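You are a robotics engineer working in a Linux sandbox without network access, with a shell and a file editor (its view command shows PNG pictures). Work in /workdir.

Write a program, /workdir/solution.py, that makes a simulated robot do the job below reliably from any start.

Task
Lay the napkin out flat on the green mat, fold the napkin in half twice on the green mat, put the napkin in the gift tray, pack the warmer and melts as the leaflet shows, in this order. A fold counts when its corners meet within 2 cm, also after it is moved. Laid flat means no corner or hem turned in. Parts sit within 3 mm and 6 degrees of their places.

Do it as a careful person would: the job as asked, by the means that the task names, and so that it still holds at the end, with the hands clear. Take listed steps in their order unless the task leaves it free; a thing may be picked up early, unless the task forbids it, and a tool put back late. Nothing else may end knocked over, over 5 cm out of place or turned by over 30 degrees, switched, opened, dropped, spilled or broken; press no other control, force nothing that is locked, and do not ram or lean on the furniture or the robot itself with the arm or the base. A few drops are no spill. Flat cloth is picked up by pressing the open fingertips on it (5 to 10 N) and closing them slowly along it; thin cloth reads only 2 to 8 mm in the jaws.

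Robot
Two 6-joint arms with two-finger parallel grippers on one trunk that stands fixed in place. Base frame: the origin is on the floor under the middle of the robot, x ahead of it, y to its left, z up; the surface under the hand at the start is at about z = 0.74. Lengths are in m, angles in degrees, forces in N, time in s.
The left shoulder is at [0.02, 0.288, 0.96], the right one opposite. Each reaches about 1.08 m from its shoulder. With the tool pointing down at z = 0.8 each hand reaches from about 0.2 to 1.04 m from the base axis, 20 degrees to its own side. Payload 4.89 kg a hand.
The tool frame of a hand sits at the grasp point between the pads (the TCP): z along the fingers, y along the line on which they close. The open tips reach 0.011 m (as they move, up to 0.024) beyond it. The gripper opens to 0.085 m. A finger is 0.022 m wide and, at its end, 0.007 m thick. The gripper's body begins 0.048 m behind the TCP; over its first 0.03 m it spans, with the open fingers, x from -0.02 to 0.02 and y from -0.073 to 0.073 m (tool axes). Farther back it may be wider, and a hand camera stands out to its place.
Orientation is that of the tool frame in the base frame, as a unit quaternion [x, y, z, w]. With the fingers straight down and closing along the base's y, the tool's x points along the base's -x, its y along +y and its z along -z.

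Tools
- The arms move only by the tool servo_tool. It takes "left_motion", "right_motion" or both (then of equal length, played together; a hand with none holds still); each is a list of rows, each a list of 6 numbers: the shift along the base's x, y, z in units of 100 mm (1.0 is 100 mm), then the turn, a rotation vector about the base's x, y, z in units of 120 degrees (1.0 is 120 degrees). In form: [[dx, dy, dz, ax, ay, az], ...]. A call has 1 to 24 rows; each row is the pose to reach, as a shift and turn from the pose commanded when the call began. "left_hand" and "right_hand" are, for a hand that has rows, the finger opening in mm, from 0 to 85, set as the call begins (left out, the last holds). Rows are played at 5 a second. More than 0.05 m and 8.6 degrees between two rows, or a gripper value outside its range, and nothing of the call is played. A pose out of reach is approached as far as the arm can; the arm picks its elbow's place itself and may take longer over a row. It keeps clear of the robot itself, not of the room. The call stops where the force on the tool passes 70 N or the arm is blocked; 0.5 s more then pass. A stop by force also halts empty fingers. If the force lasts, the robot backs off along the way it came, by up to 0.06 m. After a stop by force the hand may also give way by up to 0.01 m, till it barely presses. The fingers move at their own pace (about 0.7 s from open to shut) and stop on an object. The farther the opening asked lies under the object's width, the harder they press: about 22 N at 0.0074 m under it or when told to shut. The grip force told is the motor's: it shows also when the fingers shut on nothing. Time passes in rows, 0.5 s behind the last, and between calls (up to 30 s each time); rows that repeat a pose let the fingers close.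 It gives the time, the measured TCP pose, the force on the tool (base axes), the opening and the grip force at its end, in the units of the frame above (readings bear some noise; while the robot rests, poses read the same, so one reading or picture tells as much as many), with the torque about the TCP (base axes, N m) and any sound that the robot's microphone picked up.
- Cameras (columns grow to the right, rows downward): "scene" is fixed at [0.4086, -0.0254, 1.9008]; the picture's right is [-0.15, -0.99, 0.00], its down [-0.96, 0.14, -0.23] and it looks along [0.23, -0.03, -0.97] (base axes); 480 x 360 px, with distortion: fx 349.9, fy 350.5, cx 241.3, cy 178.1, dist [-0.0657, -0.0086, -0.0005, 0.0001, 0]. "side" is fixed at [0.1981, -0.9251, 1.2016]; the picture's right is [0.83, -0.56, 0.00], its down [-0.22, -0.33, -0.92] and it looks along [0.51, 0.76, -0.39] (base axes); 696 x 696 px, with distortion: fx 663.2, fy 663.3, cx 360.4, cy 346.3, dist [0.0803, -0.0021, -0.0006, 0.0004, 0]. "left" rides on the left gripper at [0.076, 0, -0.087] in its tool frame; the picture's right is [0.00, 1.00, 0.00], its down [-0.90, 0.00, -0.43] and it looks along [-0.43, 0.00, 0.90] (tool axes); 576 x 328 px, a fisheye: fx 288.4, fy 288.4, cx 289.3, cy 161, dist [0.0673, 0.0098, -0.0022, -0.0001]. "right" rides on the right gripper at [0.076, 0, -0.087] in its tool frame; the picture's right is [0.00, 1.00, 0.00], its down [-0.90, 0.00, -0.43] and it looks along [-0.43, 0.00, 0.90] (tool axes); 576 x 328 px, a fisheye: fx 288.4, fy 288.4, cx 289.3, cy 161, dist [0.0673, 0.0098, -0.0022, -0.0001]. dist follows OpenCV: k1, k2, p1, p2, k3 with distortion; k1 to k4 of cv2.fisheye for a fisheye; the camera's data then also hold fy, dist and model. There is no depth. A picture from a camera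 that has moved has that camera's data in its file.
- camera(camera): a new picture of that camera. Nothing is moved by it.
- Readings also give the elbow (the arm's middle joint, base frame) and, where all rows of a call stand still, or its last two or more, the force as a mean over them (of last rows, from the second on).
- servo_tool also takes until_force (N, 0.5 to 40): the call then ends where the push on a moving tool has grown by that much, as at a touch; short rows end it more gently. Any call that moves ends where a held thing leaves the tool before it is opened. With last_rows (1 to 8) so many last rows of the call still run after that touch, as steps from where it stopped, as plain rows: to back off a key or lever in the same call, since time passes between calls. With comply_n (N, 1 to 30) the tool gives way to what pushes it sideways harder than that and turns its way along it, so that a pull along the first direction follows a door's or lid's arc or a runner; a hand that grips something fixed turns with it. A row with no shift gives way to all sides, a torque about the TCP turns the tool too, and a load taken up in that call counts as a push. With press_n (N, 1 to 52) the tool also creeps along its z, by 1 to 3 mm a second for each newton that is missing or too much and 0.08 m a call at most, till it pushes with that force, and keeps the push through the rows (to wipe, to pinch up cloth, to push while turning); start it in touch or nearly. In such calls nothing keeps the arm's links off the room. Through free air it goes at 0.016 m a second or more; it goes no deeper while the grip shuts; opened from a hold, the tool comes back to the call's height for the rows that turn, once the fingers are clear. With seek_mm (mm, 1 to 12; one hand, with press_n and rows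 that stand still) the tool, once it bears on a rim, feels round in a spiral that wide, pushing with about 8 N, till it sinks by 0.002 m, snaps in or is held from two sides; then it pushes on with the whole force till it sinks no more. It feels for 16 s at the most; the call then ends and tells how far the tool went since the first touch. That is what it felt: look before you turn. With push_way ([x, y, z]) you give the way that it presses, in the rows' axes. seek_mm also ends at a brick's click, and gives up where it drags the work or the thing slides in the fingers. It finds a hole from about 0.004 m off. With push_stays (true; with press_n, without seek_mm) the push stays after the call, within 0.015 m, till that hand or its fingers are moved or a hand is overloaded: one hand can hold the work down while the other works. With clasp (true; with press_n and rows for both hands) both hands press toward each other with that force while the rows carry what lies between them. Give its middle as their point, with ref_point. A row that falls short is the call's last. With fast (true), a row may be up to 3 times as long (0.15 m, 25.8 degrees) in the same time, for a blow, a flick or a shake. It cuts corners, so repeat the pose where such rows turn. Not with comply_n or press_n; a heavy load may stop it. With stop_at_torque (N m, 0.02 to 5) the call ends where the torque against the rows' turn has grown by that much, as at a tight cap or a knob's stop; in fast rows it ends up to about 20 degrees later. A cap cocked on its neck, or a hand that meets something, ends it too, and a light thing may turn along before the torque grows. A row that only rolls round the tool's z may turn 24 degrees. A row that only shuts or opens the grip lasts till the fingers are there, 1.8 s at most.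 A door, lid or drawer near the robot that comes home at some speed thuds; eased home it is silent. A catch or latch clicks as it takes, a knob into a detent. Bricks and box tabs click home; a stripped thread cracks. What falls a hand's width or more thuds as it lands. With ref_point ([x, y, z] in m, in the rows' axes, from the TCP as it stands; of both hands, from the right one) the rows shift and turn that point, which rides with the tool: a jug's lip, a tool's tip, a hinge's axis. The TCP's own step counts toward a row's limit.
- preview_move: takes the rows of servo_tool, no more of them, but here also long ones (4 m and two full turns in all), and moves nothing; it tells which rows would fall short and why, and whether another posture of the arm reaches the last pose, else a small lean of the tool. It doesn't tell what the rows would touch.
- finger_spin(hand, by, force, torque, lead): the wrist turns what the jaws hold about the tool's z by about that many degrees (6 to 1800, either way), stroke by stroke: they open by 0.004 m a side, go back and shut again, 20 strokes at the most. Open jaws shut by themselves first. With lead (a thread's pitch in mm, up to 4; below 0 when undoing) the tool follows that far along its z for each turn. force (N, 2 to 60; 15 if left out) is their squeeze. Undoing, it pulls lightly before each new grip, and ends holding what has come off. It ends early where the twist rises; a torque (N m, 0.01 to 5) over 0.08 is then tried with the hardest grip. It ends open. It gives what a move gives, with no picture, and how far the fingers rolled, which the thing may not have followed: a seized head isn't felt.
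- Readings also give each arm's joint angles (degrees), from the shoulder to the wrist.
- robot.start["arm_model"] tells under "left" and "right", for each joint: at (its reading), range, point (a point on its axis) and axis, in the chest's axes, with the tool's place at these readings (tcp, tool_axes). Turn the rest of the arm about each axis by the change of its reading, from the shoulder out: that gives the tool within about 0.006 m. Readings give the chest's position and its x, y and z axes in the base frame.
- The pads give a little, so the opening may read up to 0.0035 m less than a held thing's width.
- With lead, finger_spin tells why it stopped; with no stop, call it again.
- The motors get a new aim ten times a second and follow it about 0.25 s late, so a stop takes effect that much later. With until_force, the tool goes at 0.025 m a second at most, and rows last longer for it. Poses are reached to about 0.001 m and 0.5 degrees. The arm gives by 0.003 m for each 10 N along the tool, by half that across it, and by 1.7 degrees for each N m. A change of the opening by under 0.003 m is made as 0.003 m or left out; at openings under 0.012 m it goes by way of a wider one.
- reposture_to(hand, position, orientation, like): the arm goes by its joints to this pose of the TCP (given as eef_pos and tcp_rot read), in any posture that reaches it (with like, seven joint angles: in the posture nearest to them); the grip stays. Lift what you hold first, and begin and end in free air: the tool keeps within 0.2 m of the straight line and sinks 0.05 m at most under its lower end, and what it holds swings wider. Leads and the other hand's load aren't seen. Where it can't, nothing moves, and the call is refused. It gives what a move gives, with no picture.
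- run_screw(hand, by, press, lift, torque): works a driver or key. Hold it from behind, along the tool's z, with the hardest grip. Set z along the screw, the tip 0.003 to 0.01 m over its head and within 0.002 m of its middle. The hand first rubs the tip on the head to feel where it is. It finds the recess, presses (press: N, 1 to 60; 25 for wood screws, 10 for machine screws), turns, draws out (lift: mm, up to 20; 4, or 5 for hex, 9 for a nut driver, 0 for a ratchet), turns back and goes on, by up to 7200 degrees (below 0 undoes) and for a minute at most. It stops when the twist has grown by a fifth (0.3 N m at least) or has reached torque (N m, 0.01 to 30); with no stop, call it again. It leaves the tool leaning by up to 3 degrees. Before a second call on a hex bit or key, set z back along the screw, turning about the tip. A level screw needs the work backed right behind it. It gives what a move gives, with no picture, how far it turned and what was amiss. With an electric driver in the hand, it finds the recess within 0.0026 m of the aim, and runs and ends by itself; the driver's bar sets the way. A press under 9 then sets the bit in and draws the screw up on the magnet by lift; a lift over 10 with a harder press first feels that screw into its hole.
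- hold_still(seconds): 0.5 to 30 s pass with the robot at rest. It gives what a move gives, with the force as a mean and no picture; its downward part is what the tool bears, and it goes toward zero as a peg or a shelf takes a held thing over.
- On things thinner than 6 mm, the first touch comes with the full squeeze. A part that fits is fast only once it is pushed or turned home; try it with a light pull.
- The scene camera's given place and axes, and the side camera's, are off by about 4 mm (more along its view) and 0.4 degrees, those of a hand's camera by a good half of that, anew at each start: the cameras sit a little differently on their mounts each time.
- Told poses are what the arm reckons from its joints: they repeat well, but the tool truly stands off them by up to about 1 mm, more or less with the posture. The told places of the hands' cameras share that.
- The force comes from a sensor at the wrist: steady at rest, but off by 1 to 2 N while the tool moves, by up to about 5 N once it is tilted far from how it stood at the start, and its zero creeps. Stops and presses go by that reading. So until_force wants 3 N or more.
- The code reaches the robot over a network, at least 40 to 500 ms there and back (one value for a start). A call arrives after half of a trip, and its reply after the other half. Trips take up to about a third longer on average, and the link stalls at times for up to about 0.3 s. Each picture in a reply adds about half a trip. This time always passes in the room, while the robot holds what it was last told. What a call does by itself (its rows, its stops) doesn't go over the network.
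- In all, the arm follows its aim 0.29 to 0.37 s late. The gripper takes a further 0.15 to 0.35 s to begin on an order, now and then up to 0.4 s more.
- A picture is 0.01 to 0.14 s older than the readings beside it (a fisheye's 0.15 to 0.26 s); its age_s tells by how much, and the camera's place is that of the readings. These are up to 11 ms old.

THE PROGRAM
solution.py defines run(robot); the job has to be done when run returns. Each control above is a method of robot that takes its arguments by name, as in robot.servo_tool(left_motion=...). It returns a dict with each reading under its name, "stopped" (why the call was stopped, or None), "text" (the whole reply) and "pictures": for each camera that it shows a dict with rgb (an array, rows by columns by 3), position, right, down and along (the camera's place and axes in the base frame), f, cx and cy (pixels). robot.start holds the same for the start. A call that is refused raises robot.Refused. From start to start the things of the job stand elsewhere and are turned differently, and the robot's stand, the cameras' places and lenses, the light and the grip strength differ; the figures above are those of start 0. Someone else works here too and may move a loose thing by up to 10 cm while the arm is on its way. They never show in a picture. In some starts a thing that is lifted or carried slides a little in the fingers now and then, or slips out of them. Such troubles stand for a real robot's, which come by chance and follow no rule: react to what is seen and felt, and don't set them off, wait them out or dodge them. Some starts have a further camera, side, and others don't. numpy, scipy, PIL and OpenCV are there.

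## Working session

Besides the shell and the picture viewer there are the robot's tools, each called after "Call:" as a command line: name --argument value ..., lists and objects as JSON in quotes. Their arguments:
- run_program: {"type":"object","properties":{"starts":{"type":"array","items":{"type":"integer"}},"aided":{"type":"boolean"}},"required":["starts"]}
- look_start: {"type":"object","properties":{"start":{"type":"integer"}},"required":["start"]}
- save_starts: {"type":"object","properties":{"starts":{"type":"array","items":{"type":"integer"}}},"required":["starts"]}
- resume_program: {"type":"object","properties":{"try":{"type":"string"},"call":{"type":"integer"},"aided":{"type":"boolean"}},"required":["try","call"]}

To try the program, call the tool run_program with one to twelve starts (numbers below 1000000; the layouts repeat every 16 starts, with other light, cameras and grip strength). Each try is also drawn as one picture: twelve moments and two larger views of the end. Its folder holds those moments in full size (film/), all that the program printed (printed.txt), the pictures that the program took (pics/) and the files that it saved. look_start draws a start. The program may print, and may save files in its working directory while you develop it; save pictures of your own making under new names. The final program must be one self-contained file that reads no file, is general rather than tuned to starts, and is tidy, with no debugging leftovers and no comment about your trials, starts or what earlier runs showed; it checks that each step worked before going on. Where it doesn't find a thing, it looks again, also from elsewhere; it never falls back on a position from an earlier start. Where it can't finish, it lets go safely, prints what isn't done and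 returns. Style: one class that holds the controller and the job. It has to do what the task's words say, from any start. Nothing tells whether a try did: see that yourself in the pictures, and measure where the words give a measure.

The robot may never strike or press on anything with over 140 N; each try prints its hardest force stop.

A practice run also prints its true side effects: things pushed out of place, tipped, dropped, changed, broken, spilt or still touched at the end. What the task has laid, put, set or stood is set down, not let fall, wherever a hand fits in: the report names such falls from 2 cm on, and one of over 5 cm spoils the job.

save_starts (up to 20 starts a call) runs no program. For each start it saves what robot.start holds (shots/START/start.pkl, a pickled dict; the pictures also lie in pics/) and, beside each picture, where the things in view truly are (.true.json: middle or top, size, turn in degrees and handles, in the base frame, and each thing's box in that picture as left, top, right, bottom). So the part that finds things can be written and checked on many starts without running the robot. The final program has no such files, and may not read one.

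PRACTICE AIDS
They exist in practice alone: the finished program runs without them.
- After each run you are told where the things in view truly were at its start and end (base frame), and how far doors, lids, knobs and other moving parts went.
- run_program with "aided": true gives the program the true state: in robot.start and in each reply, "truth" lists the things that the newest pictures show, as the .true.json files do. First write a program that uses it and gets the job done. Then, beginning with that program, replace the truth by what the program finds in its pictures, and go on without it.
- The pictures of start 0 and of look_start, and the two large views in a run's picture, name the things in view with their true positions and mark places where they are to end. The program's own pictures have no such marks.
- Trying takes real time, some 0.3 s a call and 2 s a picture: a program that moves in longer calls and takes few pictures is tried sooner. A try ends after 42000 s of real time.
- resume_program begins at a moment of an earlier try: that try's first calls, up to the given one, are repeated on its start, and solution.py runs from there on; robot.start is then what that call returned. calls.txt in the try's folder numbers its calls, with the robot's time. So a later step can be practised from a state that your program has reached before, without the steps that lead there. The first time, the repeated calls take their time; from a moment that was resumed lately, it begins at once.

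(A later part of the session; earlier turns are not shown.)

```bash
cd /workdir; cat src/b_motion.py src/c_cloth_vision.py
```

```text
class GiftPacker:
    """The controller and the job.

    A pose is [x, y, z, yaw, lean x, lean y]. Yaw is the heading of the hand: its camera trails
    and its jaws close across it. Lean is the level way in which the fingers point, in degrees.
    """

    def __init__(self, robot):
        self.robot = robot
        self.now = robot.start
        self.mat = None
        self.twist = {}
        self.tips_tried = []
        self.hems_tried = []
        self.camera_errors = {}
        self.tray = None
        self.loose = {}
        self.packed = []
        self.doubts = []

    # ------------------------------------------------------------------ motion

    @staticmethod
    def attitude(pose):
        lean = Rotation.from_rotvec([pose[5], -pose[4], 0.0], degrees=True)
        return lean * Rotation.from_euler("yz", [180.0, pose[3]], degrees=True)

    @staticmethod
    def facing(hand, xy):
        """The heading of the arm's plane when the hand is over xy."""
        out = xy - ARM_AXIS[hand]
        offset = np.degrees(np.arcsin(min(0.134 / norm(out), 1.0)))
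        return heading(out) + (offset if hand == "left" else -offset)

    def pose(self, hand):
        place, turn = np.array(self.now[hand + "_eef_pos"]), Rotation.from_quat(self.now[hand + "_tcp_rot"])
        along = turn.apply([0.0, 0.0, 1.0])
        lean = along[:2] / max(norm(along[:2]), 1e-9) * np.degrees(np.arccos(np.clip(-along[2], -1, 1)))
        upright = Rotation.from_rotvec([-lean[1], lean[0], 0.0], degrees=True) * turn
        about = self.facing(hand, place[:2]) + self.now[hand + "_joint angles"][-1] * (1 if hand == "left" else -1)
        return np.array([*place, about + wrap(heading(upright.apply([-1.0, 0.0, 0.0])) - about), *lean])

    def width(self, hand):
        return self.now[hand + "_width"]

    def reaches(self, hand, pose):
        along = self.attitude(pose).apply([0.0, 0.0, 1.0])
        wrist = np.asarray(pose[:3]) - 0.242 * along
        out = wrist[:2] - ARM_AXIS[hand]
        pitch = np.arctan2(along[:2] @ out / norm(out), -along[2])
        radius = np.sqrt(max(out @ out - 0.134 ** 2, 0.0))
        return np.hypot(radius - 0.1 * np.cos(pitch), wrist[2] - 0.1 * np.sin(pitch) - SHOULDER_Z) < 0.802

    def placed(self, xy, z, yaw, lean, ahead=0.0):
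        """The pose that puts the point `ahead` of the TCP at xy and z."""
        pose = np.array([*xy, z, yaw, *lean])
        pose[:3] -= self.attitude(pose).apply([0.0, 0.0, ahead])
        return pose

    def aim(self, hand, xy, z, yaw=0.0, lean=(0.0, 0.0), ahead=0.0):
        """Like placed, but where the arm would fall short the hand leans outward as needed."""
        facing, out = self.facing(hand, xy), unit(heading(xy - ARM_AXIS[hand]))
        yaw = np.clip(yaw, facing - WRIST_TURN, facing + WRIST_TURN)
        for more in range(0, 62, 2):
            pose = self.placed(xy, z, yaw, np.asarray(lean) + more * out, ahead)
            if self.reaches(hand, pose):
                break
        return pose

    def raised(self, hand, z):
        pose = self.pose(hand)
        return self.aim(hand, pose[:2], max(z, pose[2]), pose[3], pose[4:])

    def call(self, name, **arguments):
        self.now = getattr(self.robot, name)(**arguments)
        return self.now["stopped"]

    def go(self, paths, speed=0.24, grip=None, **options):
        """Take the hands through lists of poses together. Returns why the move stopped, or None."""
        paths = {hand: [self.pose(hand), *np.atleast_2d(path)] for hand, path in paths.items()}
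        count = max(len(path) for path in paths.values())
        paths = {hand: np.array(path + path[-1:] * (count - len(path))) for hand, path in paths.items()}
        spans = np.full(count - 1, 1e-3)
        for path in paths.values():
            turns = Rotation.concatenate([self.attitude(pose) for pose in path])
            steps = np.diff(path, axis=0)
            angles = np.maximum(np.degrees((turns[1:] * turns[:-1].inv()).magnitude()), norm(steps[:, 3:]))
            spans = np.maximum(spans, np.maximum(norm(steps[:, :3]) / speed, angles / 40.0))
        knots = np.concatenate([[0.0], np.cumsum(spans)])
        pace = np.ones(int(np.ceil(knots[-1] / 0.2)) + (knots[-1] > 0.3))
        pace[[0, -1]] = 0.5
        times = np.cumsum(pace) / pace.sum() * knots[-1]
        poses = {hand: np.array([np.interp(times, knots, column) for column in path.T]).T
                 for hand, path in paths.items()}
        origin = {hand: path[0] for hand, path in paths.items()}
        for part in np.array_split(np.arange(len(times)), -(-len(times) // 24)):
            arguments = dict(options)
            for hand in paths:
                back = self.attitude(origin[hand]).inv()
                arguments[hand + "_motion"] = [
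                    [*((pose[:3] - origin[hand][:3]) * 10).tolist(),
                     *((self.attitude(pose) * back).as_rotvec(degrees=True) / 120).tolist()]
                    for pose in poses[hand][part]]
                if grip and hand in grip:
                    arguments[hand + "_hand"] = float(grip[hand])
                origin[hand] = poses[hand][part[-1]]
            if self.call("servo_tool", **arguments):
                return self.now["stopped"]
        short = max(norm(self.pose(hand)[:3] - path[-1, :3]) for hand, path in paths.items())
        return "fell short" if short > 0.015 else None

    def stay(self, hands, rows=1, grip=None, **options):
        """Rows that stand still: to open, shut or press."""
        for hand in hands:
            options[hand + "_motion"] = [[0.0] * 6] * rows
            if grip is not None:
                options[hand + "_hand"] = float(grip)
        return self.call("servo_tool", **options)

    def look(self, camera):
        return self.unmasked(camera, self.robot.camera(camera=camera)["pictures"][camera])

    def unmasked(self, camera, pic):
        """The picture with "free" added: the pixels that the camera's own fingers do not cover."""
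        free = np.full(pic["rgb"].shape[:2], 255, np.uint8)
        if camera in HANDS:
            pose, half = self.pose(camera), self.width(camera) / 2
            tip = 0.027 - 0.014 * (half / 0.0425) ** 3
            for side in (-1, 1):
                for x, ys, zs in ((0.013, (-0.003, 0.011), (-0.03, tip)), (0.018, (0.0, 0.018), (-0.04, tip - 0.022)),
                                  (0.022, (-0.006, 0.034), (-0.06, tip - 0.036))):
                    box = [(sx * x, side * (half + y), z) for sx in (-1, 1) for y in ys for z in zs]
                    pixels = project(pic, pose[:3] + self.attitude(pose).apply(box))
                    cv2.fillConvexPoly(free, cv2.convexHull(pixels.astype(np.int32)), 0)
        lab = cv2.cvtColor(np.asarray(pic["rgb"], np.float32) / 255, cv2.COLOR_RGB2Lab) * np.float32([0.7, 1, 1])
        pic = dict(pic, free=free, lab=cv2.GaussianBlur(lab, (0, 0), 0.7))
        return nudged(pic, self.camera_errors[camera]) if camera in self.camera_errors else pic

    # ------------------------------------------------------------------ seeing the mat and the napkin

    @staticmethod
    def spot_mat(pics):
        """The middle of the green square, from pictures that may each show only part of it."""
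        cell = 0.004
        xy = grid((0.7, 0.1), 0.55, 0.7, cell)
        votes = np.zeros(xy.shape[:2], np.float32)
        for pic in pics:
            rgb, seen = top_view(pic, xy, TABLE)
            red, yellow = tints(cv2.GaussianBlur(rgb, (0, 0), 1.0))
            green = seen & (red < -0.1) & (yellow > 0.22)
            votes += cv2.morphologyEx(green.astype(np.uint8), cv2.MORPH_OPEN, disc(2))
        side = int(round(MAT / cell)) | 1
        inside = cv2.boxFilter(np.minimum(votes, 1.0), -1, (side, side), borderType=cv2.BORDER_CONSTANT)
        if inside.max() < 0.3:
            return None
        return xy[inside > inside.max() - 0.002].mean(0)

    @staticmethod
    def napkin_mask(pic, xy, z):
        """Where the level z shows the napkin's terracotta, with the stripes between."""
        rgb, seen = top_view(pic, xy, z)
        rgb = cv2.GaussianBlur(rgb, (0, 0), 0.8)
        strong = seen & terracotta(rgb) & (rgb[..., 0] > 45)
        return cv2.morphologyEx(strong.astype(np.uint8), cv2.MORPH_CLOSE, disc(5)) > 0

    def see_cloth(self, pic):
        """The napkin as seen from above: its mask, its area and its outline."""
        xy = grid(self.mat + (0.07, 0.08), 0.30, 0.31, CELL)
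        rgb, seen = top_view(pic, xy, TABLE + 0.003)
        rgb = cv2.GaussianBlur(rgb, (0, 0), 0.8)
        red = tints(rgb)[0]
        on_mat = seen & (np.abs(xy - self.mat).max(-1) < MAT / 2 - 0.009)
        green = on_mat & (red < -0.08)
        if green.sum() < 500:
            return None
        mat_red, mat_light = np.median(red[green]), np.median(rgb[..., 1][green])
        strong = seen & (terracotta(rgb) | on_mat & (red > 0.22)) & (rgb[..., 0] > 0.3 * mat_light)
        pale = on_mat & (red > 0.2 * mat_red) & ((rgb[..., 0] > 0.95 * mat_light) | (red > 0.25))
        strong = cv2.morphologyEx(strong.astype(np.uint8), cv2.MORPH_CLOSE, disc(5)) > 0
        mask = cv2.morphologyEx((strong | pale).astype(np.uint8), cv2.MORPH_OPEN, disc(1)) > 0
        labels, count = ndimage.label(mask)
        sizes = ndimage.sum(strong & on_mat, labels, np.arange(count + 1)) * CELL ** 2
        mask = ndimage.binary_fill_holes(mask & (sizes > 0.0003)[labels])
        rim = mask & ~ndimage.binary_erosion(mask) & ndimage.binary_erosion(seen, iterations=3)
        if rim.sum() < 20:
            return None
        return {"xy": xy, "rgb": rgb, "mask": mask, "area": mask.sum() * CELL ** 2, "outline": xy[rim]}

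    @staticmethod
    def inward_at(cloth, point, radius=0.045):
        """The way from a point of the outline into the napkin, and how much of a disc there it fills."""
        near = cloth["xy"][cloth["mask"]] - point
        near = near[norm(near) < radius]
        if not len(near):
            return 0.0, 0.0
        return heading(near.mean(0)), len(near) * CELL ** 2 / (np.pi * radius ** 2)

    @staticmethod
    def edges_round(outline, tip, inward, nearest, farthest):
        """The angle between the two edges at some distance from a tip, and the point where they would meet."""
        ring = outline[(norm(outline - tip) > nearest) & (norm(outline - tip) < farthest)]
        across = (ring - tip) @ unit(inward + 90)
        edges = []
        for points in (ring[across > 0], ring[across <= 0]):
            if len(points) < 8:
                return 0.0, tip
            middle = points.mean(0)
            way = np.linalg.svd(points - middle, full_matrices=False)[2][0]
            edges.append((middle, way * np.sign(way @ (middle - tip))))
        (first, one), (second, other) = edges
        angle = abs(wrap(heading(one) - heading(other)))
        if not 30 < angle < 150:
            return angle, tip
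        return angle, first + one * np.linalg.solve(np.column_stack([one, -other]), second - first)[0]

    def corner_near(self, cloth, place, inward, within):
        """The tip of the outline near a place, and how far it is from being a plain square corner."""
        outline = cloth["outline"]
        near = outline[norm(outline - place) < within]
        if len(near) < 8:
            return None
        tip = near[np.argmin(near @ unit(inward))]
        angle = self.edges_round(outline, tip, inward, 0.008, 0.04)[0]
        wide, apex = self.edges_round(outline, tip, inward, 0.04, 0.11)
        cut = (tip - apex) @ unit(inward)
        flaw = max((angle - 90) / 24, (90 - angle) / 42, abs(wide - 90) / 16, cut / 0.011, norm(tip - apex) / 0.018)
        return {"tip": tip, "inward": inward, "flaw": flaw}

    @staticmethod
    def square_corner(cloth, tip, ways):
        """Where two edges meet that run along ways from about a tip; the tip itself if they are not seen."""
        for within in (0.025, 0.012):
            local = (cloth["outline"] - tip) @ ways.T
            edges = [local[(np.abs(local[:, 1 - k] - 0.026) < 0.016) & (np.abs(local[:, k]) < within), k] for k in (0, 1)]
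            if min(map(len, edges)) < 8:
                break
            tip = tip + [np.median(edge) for edge in edges] @ ways
        return tip

    def corners(self, cloth):
        """The four corners of a napkin that lies roughly square, counterclockwise from the near left one."""
        turn = wrap(cv2.minAreaRect(cloth["outline"].astype(np.float32) * 1000)[2], 90)
        return [self.corner_near(cloth, self.mat, inward, 1.0) for inward in turn - 45 + 90 * np.arange(4)]

    def measure(self, cloth):
        """The lengths of the four sides, and how far the outline strays from them."""
        tips = np.array([corner["tip"] for corner in self.corners(cloth)])
        sides = np.roll(tips, -1, 0) - tips
        inside = np.min([(cloth["outline"] - tip) @ unit(heading(side) + 90) for tip, side in zip(tips, sides)], 0)
        return norm(sides), np.abs(inside).max()

    def unflatness(self, cloth):
        """How far the napkin is from lying flat on the mat, ready to be folded. Up to 1 is good, as with misfold.

        A shear that would leave the outer layer short in both folds counts too: a quarter turn reverses it.
        """
        corners, (sides, stray) = self.corners(cloth), self.measure(cloth)
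        tips = np.array([corner["tip"] for corner in corners])
        if np.abs(tips - self.mat).max() > MAT / 2:
            return np.inf
        shear = norm(tips[2] - tips[0]) - norm(tips[3] - tips[1])
        self.w("shear", round(shear * 1000))
        return max(max(corner["flaw"] for corner in corners) / 1.35, (NAPKIN - sides.min()) / 0.019, stray / 0.012,
                   (1 - cloth["area"] / NAPKIN ** 2) / 0.09, shear / 0.02)

    def misfold(self, cloth, times):
        """How far the outline is from that of a napkin folded so many times, its open corners to the left."""
        corners, (sides, stray) = self.corners(cloth), self.measure(cloth)
        if times == 2:
            return max(np.abs(sides - 0.163).max() / 0.015, stray / 0.014)
        return max(np.abs(sides - [0.165, 0.338, 0.165, 0.333]).max() / 0.011, stray / 0.011,
                   corners[0]["flaw"] / 0.9, corners[3]["flaw"] / 0.9)

    @staticmethod
    def folded_masks(rgb, seen):
        """In a fine top view of the folded napkin: its dyed part, and all that it covers."""
        rgb = cv2.GaussianBlur(rgb, (0, 0), 1.6)
        red, yellow = tints(rgb)
        dyed = seen & (red > np.interp(rgb[..., 0], [235, 252], [0.5, 0.38])) & (red > 0.75 * yellow)
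        solid = cv2.morphologyEx(cv2.morphologyEx(np.uint8(dyed), cv2.MORPH_CLOSE, disc(18)), cv2.MORPH_OPEN, disc(8))
        dyed &= ndimage.binary_dilation(largest(solid), iterations=4)
        if dyed.sum() * FINE ** 2 < 0.009:
            return None
        stripes = (seen & (red > 0.0) & (red < 0.35) & (yellow < np.median(yellow[dyed]) - 0.21)
                   & (rgb[..., 0] > 0.8 * np.median(rgb[..., 0][dyed])) & (cv2.dilate(np.uint8(dyed), disc(18)) > 0))
        mask = cv2.morphologyEx(cv2.morphologyEx(np.uint8(dyed | stripes), cv2.MORPH_CLOSE, disc(8)), cv2.MORPH_OPEN, disc(4))
        return dyed, cv2.fillConvexPoly(np.zeros_like(mask), cv2.convexHull(cv2.findNonZero(mask)), 1) > 0

    @staticmethod
    def hem_lines(light, mask):
        """The long lines at which a picture steps sharply from dark to light down its rows, as lists of pixels."""
        rise = ndimage.gaussian_filter(light, (1.0, 2.5), order=(1, 0))
        rise -= np.maximum(ndimage.gaussian_filter1d(rise, 5, axis=0), 0)
        fall = ndimage.maximum_filter1d(-rise, 21, axis=0, origin=8)
        least = np.clip(0.9 * fall, 3.2 * np.median(np.abs(rise[mask])), 0.035)
        lines = ndimage.label((rise > least) & mask, np.ones((3, 3)))[0]
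        return [np.argwhere(lines == k) for k, (_, along) in enumerate(ndimage.find_objects(lines), 1)
                if (along.stop - along.start) * FINE >= 0.012]

    def open_corner(self, pic, centre, z, inward):
        """Where the layers of the twice folded napkin end: the corner of them all, and that of the top layer.

        inward is the way into the napkin from there. Going inward, the hem of a higher layer shows as a step
        from dark to light. None if the napkin is not there, or if a flap of it is turned back.
        """
        xy = centre + grid((0.0, 0.0), 0.14, 0.14, FINE) @ np.array([unit(inward - 45), unit(inward + 45)])
        rgb, seen = top_view(pic, xy, z)
        masks = self.folded_masks(rgb, seen)
        if masks is None:
            return None
        (dyed, mask), light = masks, np.log(rgb[..., 0] + rgb[..., 1] + 10)
        pixels = np.argwhere(mask)
        outer = pixels[norm(pixels - pixels[np.argmin(pixels.sum(1))]) * FINE < 0.025].min(0)
        plain, top, flap = ndimage.binary_erosion(dyed, iterations=6), outer.copy(), 0
        for axis, lines in enumerate((self.hem_lines(light, mask), self.hem_lines(light.T, mask.T))):
            for line in lines:
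                depth, along = ((line - (outer[axis], top[0] if axis else outer[1])) * FINE).T
                near = (depth < 0.06) & (along >= 0) & (along < 0.028)
                if near.sum() >= 15:
                    top[axis] = max(top[axis], np.median(line[near & (along < along[near].min() + 0.005), 0]))
                flap += (plain[line[:, axis], line[:, 1 - axis]] & (depth > 0.05) & (np.hypot(depth, along) < 0.135)).sum()
        self.note(f"stagger {(top - outer) * FINE * 1000} flap {flap} extent {np.ptp(pixels, axis=0) * FINE * 1000}")
        return None if flap > 150 else (xy[tuple(outer)], xy[tuple(top)])
```

```bash
cd /workdir; cat src/z_dev.py src/x_common.py src/run40.py src/run36.py; cat ie9.py ie10.py; cat t12.py; cat t9.py
```

```text
import time, json, os
class Dev(GiftPacker):
    CAP=5400; STEPS=[]; BACK=0.037; IRON=True
    STROKE=[(0.016,0.01,0.0),(0.024,0.022,0.004),(0.035,0.02,0.01),(0.042,0.013,0.014),(0.046,0.006,0.016)]
    def __init__(self, robot):
        super().__init__(robot); self.t0=time.time(); self.k=0; self.truth=robot.start.get('truth'); self.logf=open('log.txt','w'); self.released=None; self.npic=0
    def w(self,*a): print(f"[{time.time()-self.t0:.0f}s c{self.now['clock']}]",*a,file=self.logf,flush=True)
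    def call(self,name,**a):
        if time.time()-self.t0>self.CAP: raise TimeoutError
        r=super().call(name,**a); n=self.now
        self.w('  ',name,{k:(len(v) if k.endswith('motion') else v) for k,v in a.items()},'STOP '+str(r) if r else '',*[f"|{h[0]} {np.round(self.pose(h),4).tolist()[:3]}{np.round(self.pose(h)[3:]).tolist()} F{n[h+'_ft_force']} w{n[h+'_width']} g{n[h+'_grasp_force']}" for h in HANDS if h+'_motion' in a])
        known=('clock','left','right','chest')
        for line in n['text'].split('\n'):
            if not line.startswith(known): self.w('      TEXT',line[:300])
        return r
    def look(self,camera):
        r=self.robot.camera(camera=camera); self.truth=r.get('truth') or self.truth; self.npic+=1
        self.w('   look',camera,self.npic); self.pic=self.unmasked(camera,r['pictures'][camera])
        with open('truth.txt','a') as f: print(json.dumps({'cam':camera,'n':self.npic,'pos':list(self.pic['position']),'truth':r.get('truth'),'mat':None if self.mat is None else list(self.mat),**{h:[list(self.pose(h)),self.width(h)] for h in HANDS}}),file=f)
        return self.pic
    def shots(self,hands=HANDS):
        for h in hands: self.look(h)
    def true(self,name):
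        for t in self.truth or []:
            if t['name']==name and 'top' not in t: return t
    def describe(self,cloth,folds):
        corners,(sides,stray)=self.corners(cloth),self.measure(cloth)
        self.note(f"SEEN {folds} "+" ".join("%.1f"%c["flaw"] for c in corners)+f" {np.round(sides*1000).astype(int)} {stray:.3f}",cloth,[c["tip"] for c in corners])
    def note(self,text,cloth=None,marks=(),side=False,shot=False):
        if shot: self.shots()
        if side:
            try: self.look('side')
            except Exception: self.look('scene')
        n=self.true('napkin'); self.k+=1
        self.w(f'N{self.k}',text,'' if cloth is None else f"area {cloth['area']:.4f}",'' if not n else f"TRUE open {n['lies_open']} top {n['top_z']} "+str(np.round((np.array(n['own_corners'])-[*self.mat,TABLE])*1000).astype(int).tolist()))
        if cloth is not None:
            im=cloth['rgb'].astype(np.uint8).copy(); o=cloth['xy'][0,0]
            px=lambda p:(int((p[1]-o[1])/CELL),int((p[0]-o[0])/CELL))
            for p in marks: cv2.circle(im,px(p),7,(0,0,255),2)
            if n:
                for p in n['own_corners']: cv2.circle(im,px(p),3,(0,255,255),-1)
            im=np.ascontiguousarray(im[::-1,::-1][50:,40:]); cv2.putText(im,text[:30],(3,50),0,0.7,(255,255,255),2)
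            cv2.imwrite(f'n{self.k:02d}.png',im[...,::-1])
TN={'tealight':'beeswax tealight','warmer':'melt warmer','dish':'warmer dish',**{k+' melt':k+' wax melt' for k in ('red','pink','orange','purple','green')}}
def _report(self,name,what,state,*more):
    t=self.true(TN[name])
    self.w('P',name,what,None if state is None else f"{np.round(state[:3]*1000,1).tolist()} tilt {tilt_of(state):.0f}",*more,'' if not t else f"TRUE {t['centre']} {t['tilt']}"+('' if state is None else f" err {np.round((state[:3]-t['centre'])*1000,1).tolist()}"))
Dev.report=_report; Dev.OFF={}
def _go(self,paths,speed=0.24,grip=None,**o):
    r=GiftPacker.go(self,paths,speed,grip,**o)
    for h,p in paths.items():
        d=self.pose(h)-np.atleast_2d(p)[-1]
        if not r and (norm(d[:3])>0.004 or norm(d[3:])>2.5): self.w('SHORT',h,np.round(d,3).tolist())
    return r
Dev.go=_go
def start_no(): return int(os.getcwd().split('start')[-1].split('_')[0].split('/')[0]) if 'start' in os.getcwd() else 0

def reach(w): return 0.0245-0.057*(0.9954-np.sqrt(1-(w/114-0.096)**2))
def tn(c,text,cam='scene'):
    c.look(cam); c.note(text)
def tc(c): return np.array(c.true('napkin')['own_corners'])[:,:2]
def pair(c,mid,up,line,span,pitch,lean=(0,0),ahead=TIP,yaws=None):
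    """hands on a line that runs from the left hand to the right one"""
    out={}
    for h,s,way,p in (('left',-1,line,pitch[0]),('right',1,line+180,pitch[1])):
        now=c.pose(h)[3] if yaws is None else yaws[h]
        out[h]=c.aim(h,mid+s*span/2*unit(line),TABLE+up+0.011*abs(np.sin(np.radians(p))),now+wrap(way-now,180),p*unit(way)+lean,ahead)
    return out
def shift(c,v,dz=0.0,**k):
    row=[[*(v*10).tolist(),dz*10,0,0,0]]
    return c.call('servo_tool',left_motion=row,right_motion=row,**k)
def scoop(c,a,b,inward,deep,gap,tilt,pitch,yaws,force=4,steps=1):
    """a, b: points of the fold for left and right; inward: way into the cloth"""
    line=heading(b-a); span=norm(b-a); w=(deep+gap)*1000; u=unit(inward); mid=(a+b)/2+(deep-gap)/2*u
    c.go({h:[c.raised(h,0.84),p] for h,p in pair(c,mid,0.05,line,span,pitch,tilt*u,yaws=yaws).items()},grip=dict.fromkeys(HANDS,w))
    c.go(pair(c,mid,0.005,line,span,pitch,tilt*u),0.15); c.bear_down(HANDS,force); c.shots()
    if steps>1:
        shift(c,u*(w-16)/2000,left_hand=16.0,right_hand=16.0,press_n=force); w=16; c.shots()
    shift(c,u*(w/2000-0.002),left_hand=0.0,right_hand=0.0,press_n=force); c.shots(); c.note('scooped')
def scoop2(c,a,b,inward,deep,gap,tilt,pitch,yaws,force=4,mid_w=36,more=5):
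    line=heading(b-a); span=norm(b-a); w=(deep+gap)*1000; u=unit(inward); mid=(a+b)/2+(deep-gap)/2*u
    c.go({h:[c.raised(h,0.84),p] for h,p in pair(c,mid,0.05,line,span,pitch,tilt*u,yaws=yaws).items()},grip=dict.fromkeys(HANDS,w))
    c.go(pair(c,mid,0.004+reach(w)-TIP,line,span,pitch,tilt*u),0.15); c.bear_down(HANDS,force); c.shots()
    shift(c,u*(w-mid_w)/2000,left_hand=float(mid_w),right_hand=float(mid_w),press_n=force); c.shots(); c.note('half')
    row=[[*(u*(mid_w/2000-0.004)*10).tolist(),0,more*u[1]/120,-more*u[0]/120,0]]
    c.call('servo_tool',left_motion=row,right_motion=row,left_hand=0.0,right_hand=0.0,press_n=force); c.shots(); c.note('scooped')
def gather(c,hands,w,force=3.2,step=4.5):
    c.bear_down(hands,force)
    for o in np.linspace(w,13,int(round((w-13)/step))+1)[1:]: c.stay(hands,grip=o,press_n=force)
    c.stay(hands,grip=0,press_n=force)
def smooth(c,hands,w,way,force=3.2,steps=4):
    """open under press while the inner finger stays put"""
    c.bear_down(hands,force)
    for o in np.linspace(14,w,steps):
        a={}
        for h in hands:
            a[h+'_motion']=[[*(unit(way)*(o/1000-c.width(h))*5).tolist(),0,0,0,0]]; a[h+'_hand']=float(o)
        c.call('servo_tool',press_n=force,**a)
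def tipat(c,h,xy,up,way,pitch=0.0,w=0.0):
    now=c.pose(h)[3]
    return c.aim(h,xy,TABLE+up+0.011*abs(np.sin(np.radians(pitch))),now+wrap(way-now,180),pitch*unit(way),reach(w) if w else TIP)
def probe(c,poses):
    a={}
    for h,p in poses.items():
        o=c.pose(h); a[h+'_motion']=[[*((p[:3]-o[:3])*10).tolist(),*((c.attitude(p)*c.attitude(o).inv()).as_rotvec(degrees=True)/120).tolist()]]
    try: return c.robot.preview_move(**a)['text'][:200]
    except Exception as e: return repr(e)
def plough(c,edges,inward,deep,stack,pitch,yaws,force=5,gap=0.008,step=0.007):
    """edges: hand -> point of the edge"""
    u=unit(inward)
    def geo(h,w,lift):
        th=np.arcsin(min(lift/(w+0.007),0.2)); p=pitch[h]
        return c.aim(h,edges[h]+(deep-w/2)*u,TABLE+(w/2+0.007)*np.sin(th)+0.011*abs(np.sin(np.radians(p))),yaws[h],np.degrees(th)*u+p*unit(yaws[h]),reach(w*1000))
    w0=deep+gap; P={h:geo(h,w0,stack+0.0005) for h in edges}; up=lambda z: np.array([0,0,z,0,0,0])
    if c.go({h:[c.raised(h,0.84),P[h]+up(0.04)] for h in edges},grip=dict.fromkeys(edges,w0*1000)): return False
    c.go({h:P[h]+up(0.002) for h in edges},0.15); c.bear_down(edges,force)
    ws=list(np.linspace(w0,0.013,int(round((w0-0.013)/step))+1)[1:])+[0.004]
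    for k,w in enumerate(ws):
        a={}
        for h in edges:
            Q=geo(h,w,stack+0.0005+0.0002*k)
            a[h+'_motion']=[[*((Q[:3]-P[h][:3])*10).tolist(),*((c.attitude(Q)*c.attitude(P[h]).inv()).as_rotvec(degrees=True)/120).tolist()]]; a[h+'_hand']=float(w*1000*(w>0.01)); P[h]=Q
        c.call('servo_tool',press_n=force,**a)
        if k==1: c.look('left'); c.note('half')
    c.shots(); c.note('ploughed')
    return True
def run(robot):
    c=Dev(robot); c.fits=[]; c.CAP=2750; c.leeway=lambda: 1.25
    folds_in,on_mat,even=c.folds_in,c.stagger_on_mat,c.even_out
    def logged(cloth,before):
        c.w('GATE flat %.2f f1 %.2f f2 %.2f'%(c.unflatness(cloth),c.misfold(cloth,1),c.misfold(cloth,2))); return folds_in(cloth,before)
    def mat(cloth):
        s=on_mat(cloth); c.w('GATE mat',round(float(s),2)); return s/1.25
    def trial():
        a=even(); c.w('GATE tray',round(a/0.0195,2))
        ends=c.corner_in_tray(0.0); c.note('hem before')
        if ends is not None:
            c.flatten(ends[1]); c.corner_in_tray(0.07); c.corner_in_tray(0.0); c.note('hem after')
            c.in_bay(); c.stay(['right'],10); c.look('right'); c.note('hem later')
        return np.inf
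    c.folds_in,c.stagger_on_mat,c.even_out=logged,mat,trial
    try: c.get_bearings() and c.pack_napkin()
    except TimeoutError: print('cap')
def run(robot):
    c=Dev(robot); c.fits=[]; c.CAP=6300
    folds_in,on_mat=c.folds_in,c.stagger_on_mat
    def logged(cloth,before):
        c.w('GATE flat %.2f f1 %.2f f2 %.2f'%(c.unflatness(cloth),c.misfold(cloth,1),c.misfold(cloth,2))); return folds_in(cloth,before)
    def mat(cloth):
        s=on_mat(cloth); c.w('GATE mat',round(float(s),2)); return s
    c.folds_in,c.stagger_on_mat=logged,mat
    try: c.work()
    except TimeoutError: print('cap')
import pickle,numpy as np,cv2,rc,solution as S,os
from solution import *
from itertools import combinations as cb
if not os.path.exists('ie9.pkl'):
    D=pickle.load(open('ds3.pkl','rb')); rows=[]
    for o in D:
        c=GiftPacker.__new__(GiftPacker); c.camera_errors={'right':o['err']}; c.tray=o['tray']; c.note=lambda *a:0
        p=rc.pic(c,o['f'],o['t']); turn=np.degrees(c.tray[5]); inward=turn-45; A=np.array([unit(inward-45),unit(inward+45)]); centre=c.on_tray(BAY,0)
        xy=centre+grid((0.0,0.0),0.14,0.14,FINE)@A; rgb,seen=top_view(p,xy,BAY_FLOOR+0.002); m=c.folded_masks(rgb,seen)
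        e=c.open_corner(p,centre,BAY_FLOOR+0.002,inward)
        if m is None or e is None: continue
        rows.append(dict(run=o['run'],cyc=o['cyc'],aside=o['aside'],rgb=rgb.astype(np.uint8),dyed=m[0],mask=m[1],T=((o['C'][:,:2]-centre)@A.T+0.14)/FINE,z=(o['C'][:,2]-BAY_FLOOR)*1000,e=((np.array(e)-centre)@A.T+0.14)/FINE))
    pickle.dump(rows,open('ie9.pkl','wb'))
R=pickle.load(open('ie9.pkl','rb')); seen=set(); out=[]
for r in R:
    if abs(r['aside'])>0.02: continue
    T=r['T']*FINE*1000; key=(r['run'],tuple(np.round(T.ravel()/3)))
    if key in seen: continue
    seen.add(key); P=np.argwhere(r['mask'])*FINE*1000; top=r['e'][1]*FINE*1000; outer=r['e'][0]*FINE*1000; s=''
    true=max(norm(a-b) for a,b in cb(T,2)); est=[]
    for win,tol in ((25,1.5),(25,2.5),(32,2),(32,3),(40,3)):
        N=P[norm(P-P[np.argmin(P.sum(1))])<win]; lo=N.min(0)
        E=[N[N[:,k]<lo[k]+tol][np.argmin(N[N[:,k]<lo[k]+tol][:,1-k])] for k in (0,1)]
        est.append(max(norm(a-b) for a,b in cb(E+[top],2)))
    out.append([true,norm(top-outer)]+est)
    print(r['run'],r['cyc'],'true %2.0f old %2.0f'%(true,norm(top-outer)),np.round(est).astype(int))
out=np.array(out); k=out[:,0]<27; d=out[k,1:]-out[k,:1]; print(d.mean(0).round(1),d.std(0).round(1))
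import pickle,numpy as np,cv2
from solution import *
R=pickle.load(open('ie9.pkl','rb')); seen=set()
for a,r in zip(R,R[1:]):
    if abs(r['aside'])>0.02 or abs(a['aside'])<0.02 or norm((a['T']-r['T']).ravel())>4: continue
    T=(r['T']-r['e'][0])*FINE*1000; z=r['z']; key=(r['run'],tuple(np.round(T.ravel()/3)))
    if key in seen: continue
    seen.add(key); k=np.argmin(T[:,0])
    pred=lambda s: (T[:,0]+s*(z-2)).min()-T[:,0].min()
    print(r['run'],r['cyc'],'shift %4.1f pred %4.1f | steep pred %4.1f | h est %4.1f max z %2.0f'%((a['e'][0]-r['e'][0])[0]*FINE*1000,pred(.31),pred(.84),3*(a['e'][1]-r['e'][1])[0]*FINE*1000,z.max()),' '.join('(%3.0f,%3.0f,%2.0f)'%(*t,h) for t,h in zip(T,z)))
import sys,os,numpy as np,fake,importlib.util
sp=importlib.util.spec_from_file_location('s','/workdir/solution.py'); S=importlib.util.module_from_spec(sp); sp.loader.exec_module(S)
os.makedirs('/tmp/f',exist_ok=True); os.chdir('/tmp/f')
M=np.array([.648,.148]); u=S.unit
FLAT=[[-.21,.18],[-.21,-.15],[.12,-.15],[.12,.18]]; HALF=[[-.19,.05],[-.19,-.112],[.145,-.112],[.145,.05]]
for j in map(int,sys.argv[1:]):
    os.chdir('/workdir'); f=fake.Fake(8,None); os.chdir('/tmp/f'); o=f.servo_tool
    def st(o=o,**a):
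        n=o(**a)
        for h in S.HANDS:
            if h+'_hand' in a: n[h+'_grasp_force']=20*(a[h+'_hand']<1)
        return n
    f.servo_tool=st
    c=S.Dev(f); c.mat=M; c.fits=[]; c.LAND=0.014; c.PASSES=[(0.006,0.0),(0.016,0.012)]
    Q=[[-.02,.05],[-.02,-.112],[.145,-.112],[.145,.05]]
    def poly():
        L=open('log.txt').read()
        if ' brushed' in L: return Q
        if ' swept' in L: return [[-.05,.05],[-.05,-.112],[.145,-.112],[.145,.05]]
        return HALF if ' tips' in L else FLAT
    f.pics=lambda s,cam: fake.render(s,cam,poly(),M)
    c.tray=S.state_at([*c.on_mat(-0.066,-0.355),0.0]); c.find_tray=lambda: True; c.in_bay=(lambda o: lambda: (o(),True)[1])(c.in_bay); c.stagger_on_mat=(lambda o: lambda cl: (o(cl),0.5)[1])(c.stagger_on_mat); cit=c.corner_in_tray; K=[0]
    def cc(a):
        cit(a); K[0]+=1; b=c.on_tray(S.BAY-0.08,0.08); return np.array([b,b+(0.004,-0.02+0.005*(K[0]//2))])
    c.corner_in_tray=cc
    S.NAPKIN_TIME=200; print(c.pack_napkin()); c.flatten(c.on_tray(S.BAY-0.085,0.085)); os.system("tail -22 log.txt | cut -c1-200"); sys.exit()
    os.system("grep -E 'VAR| N[0-9]|SHORT' log.txt | sed 's/TRUE.*//' | cut -c1-190")
import sys,os,numpy as np,fake,importlib.util
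sp=importlib.util.spec_from_file_location('s','/workdir/solution.py'); S=importlib.util.module_from_spec(sp); sp.loader.exec_module(S)
os.makedirs('/tmp/f',exist_ok=True); os.chdir('/tmp/f')
M=np.array([.648,.148]); u=S.unit
FLAT=[[-.21,.18],[-.21,-.15],[.12,-.15],[.12,.18]]; HALF=[[-.19,.05],[-.19,-.112],[.145,-.112],[.145,.05]]
for j in map(int,sys.argv[1:]):
    os.chdir('/workdir'); f=fake.Fake(8,None); os.chdir('/tmp/f'); o=f.servo_tool
    def st(o=o,**a):
        n=o(**a)
        for h in S.HANDS:
            if h+'_hand' in a: n[h+'_grasp_force']=20*(a[h+'_hand']<1)
        return n
    f.servo_tool=st
    c=S.Dev(f); c.mat=M; c.fits=[]; c.LAND=0.014; c.PASSES=[(0.006,0.0),(0.016,0.012)]
    Q=[[-.02,.05],[-.02,-.112],[.145,-.112],[.145,.05]]
    def poly():
        L=open('log.txt').read()
        if ' brushed' in L: return Q
        if ' swept' in L: return [[-.05,.05],[-.05,-.112],[.145,-.112],[.145,.05]]
        return HALF if ' tips' in L else FLAT
    f.pics=lambda s,cam: fake.render(s,cam,poly(),M)
    c.tray=S.state_at([*c.on_mat(-0.066,-0.355),0.0]); c.find_tray=lambda: True; c.in_bay=(lambda o: lambda: (o(),True)[1])(c.in_bay); c.stagger_on_mat=(lambda o: lambda cl: (o(cl),0.5)[1])(c.stagger_on_mat); cit=c.corner_in_tray; K=[0]
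    def cc(a):
        cit(a); K[0]+=1; b=c.on_tray(S.BAY-0.08,0.08); return np.array([b,b+(0.004,-0.02+0.005*(K[0]//2))])
    c.corner_in_tray=cc
    S.NAPKIN_TIME=200; print(c.pack_napkin())
    os.system("grep -E 'VAR| N[0-9]|SHORT' log.txt | sed 's/TRUE.*//' | cut -c1-190")
```

```bash
cd /workdir; cat src/a2_parts.py src/e_parts_vision.py
```

```text
BOARD = 0.752
BLOCK = 0.772          # the top of the tray's socket block
RIM = 0.778
BAY_FLOOR = 0.758
TRAY = np.array([0.317, 0.222])
BAY = -0.047           # from the tray's middle to that of its bay, along x
UP = np.array([0, 0, 1.0, 0, 0, 0])


# profile and rims: circles (radius, height); hue and vivid: see likeness; seat: from the tray's middle;
# mouth: the circle (radius, z) that the part goes into; hold: the fingertips' height on the part.
class Part(namedtuple("Part", "profile rims hue vivid seat mouth hold")):
    radius = property(lambda self: max(self.profile)[0])
    half = property(lambda self: self.profile[-1][1] / 2)


MELT = ([(0.0138, 0.0), (0.0145, 0.001), (0.0145, 0.0178), (0.012, 0.021)], [(0.0145, 0.018)])
PARTS = {
    "tealight": Part([(0.019, 0.0), (0.019, 0.017)], [(0.019, 0.017)], 84, 0.55,
                     (0.105, 0.0548, 0.758), (0.0296, BLOCK), 0.011),
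    "warmer": Part([(0.029, 0.0), (0.029, 0.0576)], [(0.029, 0.0576), (0.0244, 0.0576)], 183, 0.2,
                   (0.105, 0.0548, 0.765), (0.0296, BLOCK), 0.03),
    "dish": Part([(0.024, 0.0), (0.0292, 0.008), (0.0292, 0.021)], [(0.0292, 0.021)], None, 0.0,
                 (0.105, 0.0548, 0.816), (0.0291, 0.8226), 0.009),
    "red melt": Part(*MELT, 1, 0.7, (0.105, 0.0548, 0.826), (0.0292, 0.837), 0.012),
    "purple melt": Part(*MELT, -55, 0.45, (0.1304, -0.0718, 0.765), (0.0157, BLOCK), 0.009),
    "orange melt": Part(*MELT, 59, 0.6, (0.1304, -0.0201, 0.765), (0.0157, BLOCK), 0.009),
    "green melt": Part(*MELT, 132, 0.35, (0.0796, -0.0718, 0.765), (0.0157, BLOCK), 0.009),
    "pink melt": Part(*MELT, -20, 0.3, (0.0796, -0.0201, 0.765), (0.0157, BLOCK), 0.009),
}


def circle(radius, z, x=0.0, y=0.0):
    return np.column_stack([radius * unit(np.arange(0, 360, 7.5)).T + (x, y), np.full(48, z)])


def nudged(pic, error):
    """The picture with its camera shifted and turned a little, in the camera's own axes."""
    axes = np.array([pic["right"], pic["down"], pic["along"]])
    right, down, along = Rotation.from_rotvec(error[3:]).as_matrix() @ axes
    return dict(pic, position=pic["position"] + error[:3] @ axes, right=right, down=down, along=along)


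def finger_reach(opening):
    """How far the fingertips stand beyond the TCP."""
    return 0.057 * np.sqrt(1 - (opening / 0.114 - 0.096) ** 2) - 0.0322


def hand_boxes(opening):
    """Points on boxes, in the tool frame: three round each finger, one round the body, one round the camera."""
    half, tip = opening / 2, finger_reach(opening)
    boxes = [((-x, x), side * (half + np.array(y)), z) for side in (-1, 1) for x, y, z in (
        (0.011, (0.0, 0.008), (-0.03, tip)), (0.016, (0.0, 0.016), (-0.04, tip - 0.02)),
        (0.02, (0.0, 0.032), (-0.06, tip - 0.034)))]
    boxes += [((-0.035, 0.035), (-0.066, 0.066), (-0.1, -0.05)), ((0.05, 0.1), (-0.025, 0.025), (-0.11, -0.07))]
    return [np.stack(np.meshgrid(*(np.linspace(*ends, 3) for ends in box)), -1).reshape(-1, 3) for box in boxes]


def sample(image, pixels):
    pixels = pixels.astype(np.float32)
    return cv2.remap(image, pixels[..., 0], pixels[..., 1], cv2.INTER_LINEAR)


def likeness(part, rgb):
    """From 0 to 1: how well colours suit a part, by their hue and vividness, or by being white."""
    red, yellow = tints(rgb)
    vivid, hue = np.hypot(red, yellow - 0.07), np.degrees(np.arctan2(yellow - 0.07, red))
    if part.hue is None:
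        return np.clip((rgb[..., 2] - 120) / 80, 0, 1) * np.clip((0.3 - vivid) / 0.12, 0, 1)
    return np.exp(-0.5 * (wrap(hue - part.hue) / 11) ** 2) * np.clip((vivid - part.vivid) / 0.15, 0, 1)


class Shape:
    """Circles that bound a solid, and circles that show as edges, to be fitted to pictures.

    A state is the shape's position, its rotation vector and six numbers by which the camera is nudged.
    """

    def __init__(self, solid, rims):
        self.solid = np.concatenate(solid) if solid else None
        self.rims = rims

    @staticmethod
    def pixels(pic, points, state):
        return project(nudged(pic, state[6:]), Rotation.from_rotvec(state[3:6]).apply(points) + state[:3])

    def edges(self, pic, state):
        """The points of the shape that lie on edges in a picture, and the normals of these edges."""
        loops = []
        if self.solid is not None:
            uv = self.pixels(pic, self.solid, state)
            hull = cv2.convexHull(uv.astype(np.float32), returnPoints=False).ravel()
            hull = np.append(hull, hull[0])
            run = np.append(0.0, np.cumsum(norm(np.diff(uv[hull], axis=0))))
            stops = np.linspace(0.0, run[-1], 64, endpoint=False)
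            loops.append(np.column_stack([np.interp(stops, run, column) for column in self.solid[hull].T]))
        eye = Rotation.from_rotvec(state[3:6]).inv().apply(pic["position"] - state[:3])
        loops += [rim for rim in self.rims if eye[2] - rim[0, 2] > 0.2 * norm(eye - rim[0])]
        ways = np.concatenate([np.roll(uv, 1, 0) - np.roll(uv, -1, 0)
                               for uv in (self.pixels(pic, loop, state) for loop in loops)])
        return np.concatenate(loops), ways[:, ::-1] * (1, -1) / np.maximum(norm(ways), 1e-9)[:, None]

    @staticmethod
    def contrast(pic, pixels, normals):
        return norm(sample(pic["lab"], pixels + normals) - sample(pic["lab"], pixels - normals))

    def snap(self, pics, state, within):
        """The level shift of a state that puts the edges on the most contrast."""
        shifts = np.pad(grid((0, 0), within, within, 0.001).reshape(-1, 2), ((0, 0), (0, 1)))
        score = np.zeros(len(shifts))
        for pic in pics:
            points, normals = self.edges(pic, state)
            pixels = project(pic, Rotation.from_rotvec(state[3:6]).apply(points) + state[:3] + shifts[:, None])
            score += (np.sqrt(self.contrast(pic, pixels, normals)) * (sample(pic["free"], pixels) == 255)).sum(1)
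        return state + np.pad(shifts[np.argmax(score)], (0, 9))

    def fit(self, pics, state, spread, reaches=(4, 2.5, 1.5)):
        """The state that suits the pictures best, and the share of its edges that they bear out.

        spread tells how far each number of the state may be off; zero keeps it fixed.
        """
        spread, change = np.pad(spread, (0, 12 - len(spread))), np.zeros(12)
        free = spread > 0
        for reach in reaches:
            found, offered = [], 0
            for pic in pics:
                points, normals = self.edges(pic, state + change)
                steps = np.arange(-reach - 1, reach + 1.01, 0.2)
                lines = self.pixels(pic, points, state + change)[:, None] + steps[:, None] * normals[:, None]
                strength = self.contrast(pic, lines, normals[:, None])
                best = np.argmax(strength * (1 - 0.3 * (steps / steps[-1]) ** 2), 1)
                rows = np.arange(len(best))
                shown = (sample(pic["free"], lines) == 255).all(1)
                good = shown & (strength[rows, best] > 3.0) & (np.abs(steps[best]) < reach + 0.7)
                found.append((pic, points[good], normals[good], lines[rows, best][good]))
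                offered += shown.sum()
            if sum(len(entry[1]) for entry in found) < 20:
                return state, 0.0

            def misses(scaled):
                change[free] = scaled * spread[free]
                off = np.concatenate([((self.pixels(pic, points, state + change) - seen) * normals).sum(1)
                                      for pic, points, normals, seen in found if len(points)])
                return np.append(off / (0.25 + off ** 2) ** 0.25, scaled)

            result = optimize.least_squares(misses, change[free] / spread[free], max_nfev=12)
            off = misses(result.x)[:-free.sum()]
        return state + change, np.exp(-(off / 0.9) ** 4).sum() / offered


def body(part, sunk=0.0):
    """The shape of a part about its middle, without what is sunk into a socket."""
    return Shape([circle(radius, max(z, sunk) - part.half) for radius, z in part.profile],
                 [circle(radius, z - part.half) for radius, z in part.rims])


def sockets(names):
    return Shape([], [circle(*PARTS[name].mouth, *PARTS[name].seat[:2]) for name in names if PARTS[name].mouth[1] == BLOCK])


def state_at(position, turn=(0.0, 0.0, 0.0)):
    return np.concatenate([position, turn, np.zeros(6)])


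def axis_of(state):
    return Rotation.from_rotvec(state[3:6]).apply([0.0, 0.0, 1.0])


def upended(state):
    return state_at(state[:3], (Rotation.from_rotvec(state[3:6]) * Rotation.from_rotvec([np.pi, 0.0, 0.0])).as_rotvec())


def tilt_of(state):
    return np.degrees(np.arccos(np.clip(axis_of(state)[2], -1, 1)))


    # ------------------------------------------------------------------ seeing the tray and the parts

    def on_tray(self, x, y):
        return self.tray[:2] + Rotation.from_rotvec(self.tray[3:6]).apply([x, y, 0.0])[:2]

    def spot_tray(self, pic):
        """The state of the tray: the oblong that is warmer in colour than all around it."""
        cell = 0.002
        xy = grid(self.mat + (-0.06, -0.42), 0.36, 0.4, cell)
        rgb, seen = top_view(pic, xy, RIM)
        red, yellow = tints(cv2.GaussianBlur(rgb, (0, 0), 0.7))
        warmth = np.where(seen, np.clip(red + yellow, 0.0, 0.6) * (red > -0.05), 0.25).astype(np.float32)
        local, best = grid((0, 0), 0.21, 0.21, cell), (0.08, None)
        for yaw in np.arange(-24, 25, 1.5):
            beyond = (np.abs(local @ np.column_stack([unit(yaw), unit(yaw + 90)])) - TRAY / 2).max(-1)
            inside, outside = (beyond > -0.012) & (beyond < 0), (beyond > 0) & (beyond < 0.012)
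            score = cv2.filter2D(warmth, -1, np.float32(inside / inside.sum() - outside / outside.sum()))
            if score.max() > best[0]:
                best = (score.max(), state_at([*xy.reshape(-1, 2)[np.argmax(score)], 0.0], [0, 0, np.radians(yaw)]))
        if best[1] is None:
            return None
        shape = sockets(name for name in PARTS if name not in self.packed)
        state, share = shape.fit([pic], shape.snap([pic], best[1], 0.024), [0.01, 0.01, 0, 0, 0, 0.03])
        return state if share > 0.5 else None

    @staticmethod
    def spot(name, pic, centre, half, z=None, white=False):
        """Where a picture shows a blob like the part, on the level of its middle. None if nowhere."""
        part, cell = PARTS[name]._replace(hue=None) if white else PARTS[name], 0.0015
        radius, z = part.radius, BOARD + part.half if z is None else z
        xy = grid(centre, half[0] + 2 * radius, half[1] + 2 * radius, cell)
        rgb, seen = top_view(pic, xy, z)
        alike = np.float32(likeness(part, cv2.GaussianBlur(rgb, (0, 0), 0.7)) * seen)
        alike = cv2.morphologyEx(alike, cv2.MORPH_CLOSE, disc(0.8 * radius / cell))
        out = norm(grid((0, 0), 2 * radius, 2 * radius, cell)) / radius
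        inside, around = out < 1.05, (out > 1.3) & (out < 1.9)
        score = cv2.filter2D(alike, -1, np.float32(inside / inside.sum() - 1.3 * around / around.sum()))
        score[(np.abs(xy - centre) > half).any(-1)] = 0.0
        if score.max() < 0.22:
            return None
        peak = xy.reshape(-1, 2)[np.argmax(score)]
        return np.append(xy[(score > 0.9 * score.max()) & (norm(xy - peak) < radius)].mean(0), z)

    def stance(self, name, pics, near):
        """How a part stands or lies, from pictures of two places. None if they do not bear it out."""
        part = PARTS[name]
        spots = [self.spot(name, pic, near[:2], (0.06, 0.06), near[2]) for pic in pics]
        coloured = [spot for spot in spots if spot is not None]
        if name == "tealight" and len(coloured) == 1:
            spots = [self.spot(name, pic, coloured[0][:2], (0.02, 0.02), near[2], white=True) if spot is None else spot
                     for spot, pic in zip(spots, pics)]
        if any(spot is None for spot in spots):
            return None
        rays = [(spot - pic["position"]) / norm(spot - pic["position"]) for spot, pic in zip(spots, pics)]
        across = [np.eye(3) - np.outer(ray, ray) for ray in rays]
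        middle = np.linalg.solve(sum(across), sum(plane @ spot for plane, spot in zip(across, spots)))
        shape, spread = body(part), [0.01, 0.01, 0.01, 0.3, 0.3]
        half, fits = part.half, []
        for z in (BOARD + half, middle[2], middle[2] - half):
            fits.append(shape.fit(pics, shape.snap(pics, state_at([*middle[:2], z]), 0.01), spread))
        state, share = max(fits, key=lambda fit: fit[1])
        if share < 0.6 or tilt_of(state) > 6 or abs(state[2] - half - BOARD) > 0.003:
            turns = [np.radians(tilt) * np.append(unit(way), 0.0) for tilt in (40, 90) for way in range(0, 360, 45)]
            fits += [shape.fit(pics, state_at(middle, turn), spread, (6, 4, 2.5, 1.5)) for turn in turns]
            state, share = max(fits, key=lambda fit: fit[1] + 0.04 * (tilt_of(fit[0]) < 8))
        self.fits = fits
        if share < 0.35:
            return None
        ends = (state, upended(state))
        if tilt_of(state) > 60 and name == "tealight":
            return max(ends, key=lambda end: (np.mean(coloured, 0) - end[:3]) @ axis_of(end))
        if tilt_of(state) > 60 and name.endswith("melt"):
            return min(ends, key=partial(self.outline_misfit, name, pics))
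        return state

    @staticmethod
    def outline_misfit(name, pics, state):
        """How badly a part's outline in the pictures suits a state, whatever its place and the blur."""
        part, ways = PARTS[name], unit(np.arange(0, 360, 7.5))
        solid, outlines = body(part).solid, []
        for pic in pics:
            size = norm(np.ptp(Shape.pixels(pic, solid, state), axis=0)) / 2
            offsets = grid((0, 0), size, size, 0.25)
            rgb = sample(np.float32(pic["rgb"]), project(pic, state[:3]) + offsets)
            colour = (rgb @ [[1, 0], [-1, 1], [0, -1]]) @ unit(part.hue) / (rgb.sum(-1) + 60)
            level = 0.3 * np.median(colour[norm(offsets) < size / 2]) + 0.7 * np.median(colour[norm(offsets) > size])
            outlines.append((offsets[largest(colour > level)] @ ways).max(0))
        slack = np.column_stack([*ways, np.ones(ways.shape[1])])

        def misses(turn):
            turned = state_at(state[:3], (Rotation.from_rotvec(turn) * Rotation.from_rotvec(state[3:6])).as_rotvec())
            off = np.array([(Shape.pixels(pic, solid, turned) @ ways).max(0) for pic in pics]).T - np.transpose(outlines)
            return np.append(off - slack @ np.linalg.lstsq(slack, off, rcond=None)[0], 5 * turn)

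        return optimize.least_squares(misses, np.zeros(3)).cost
```

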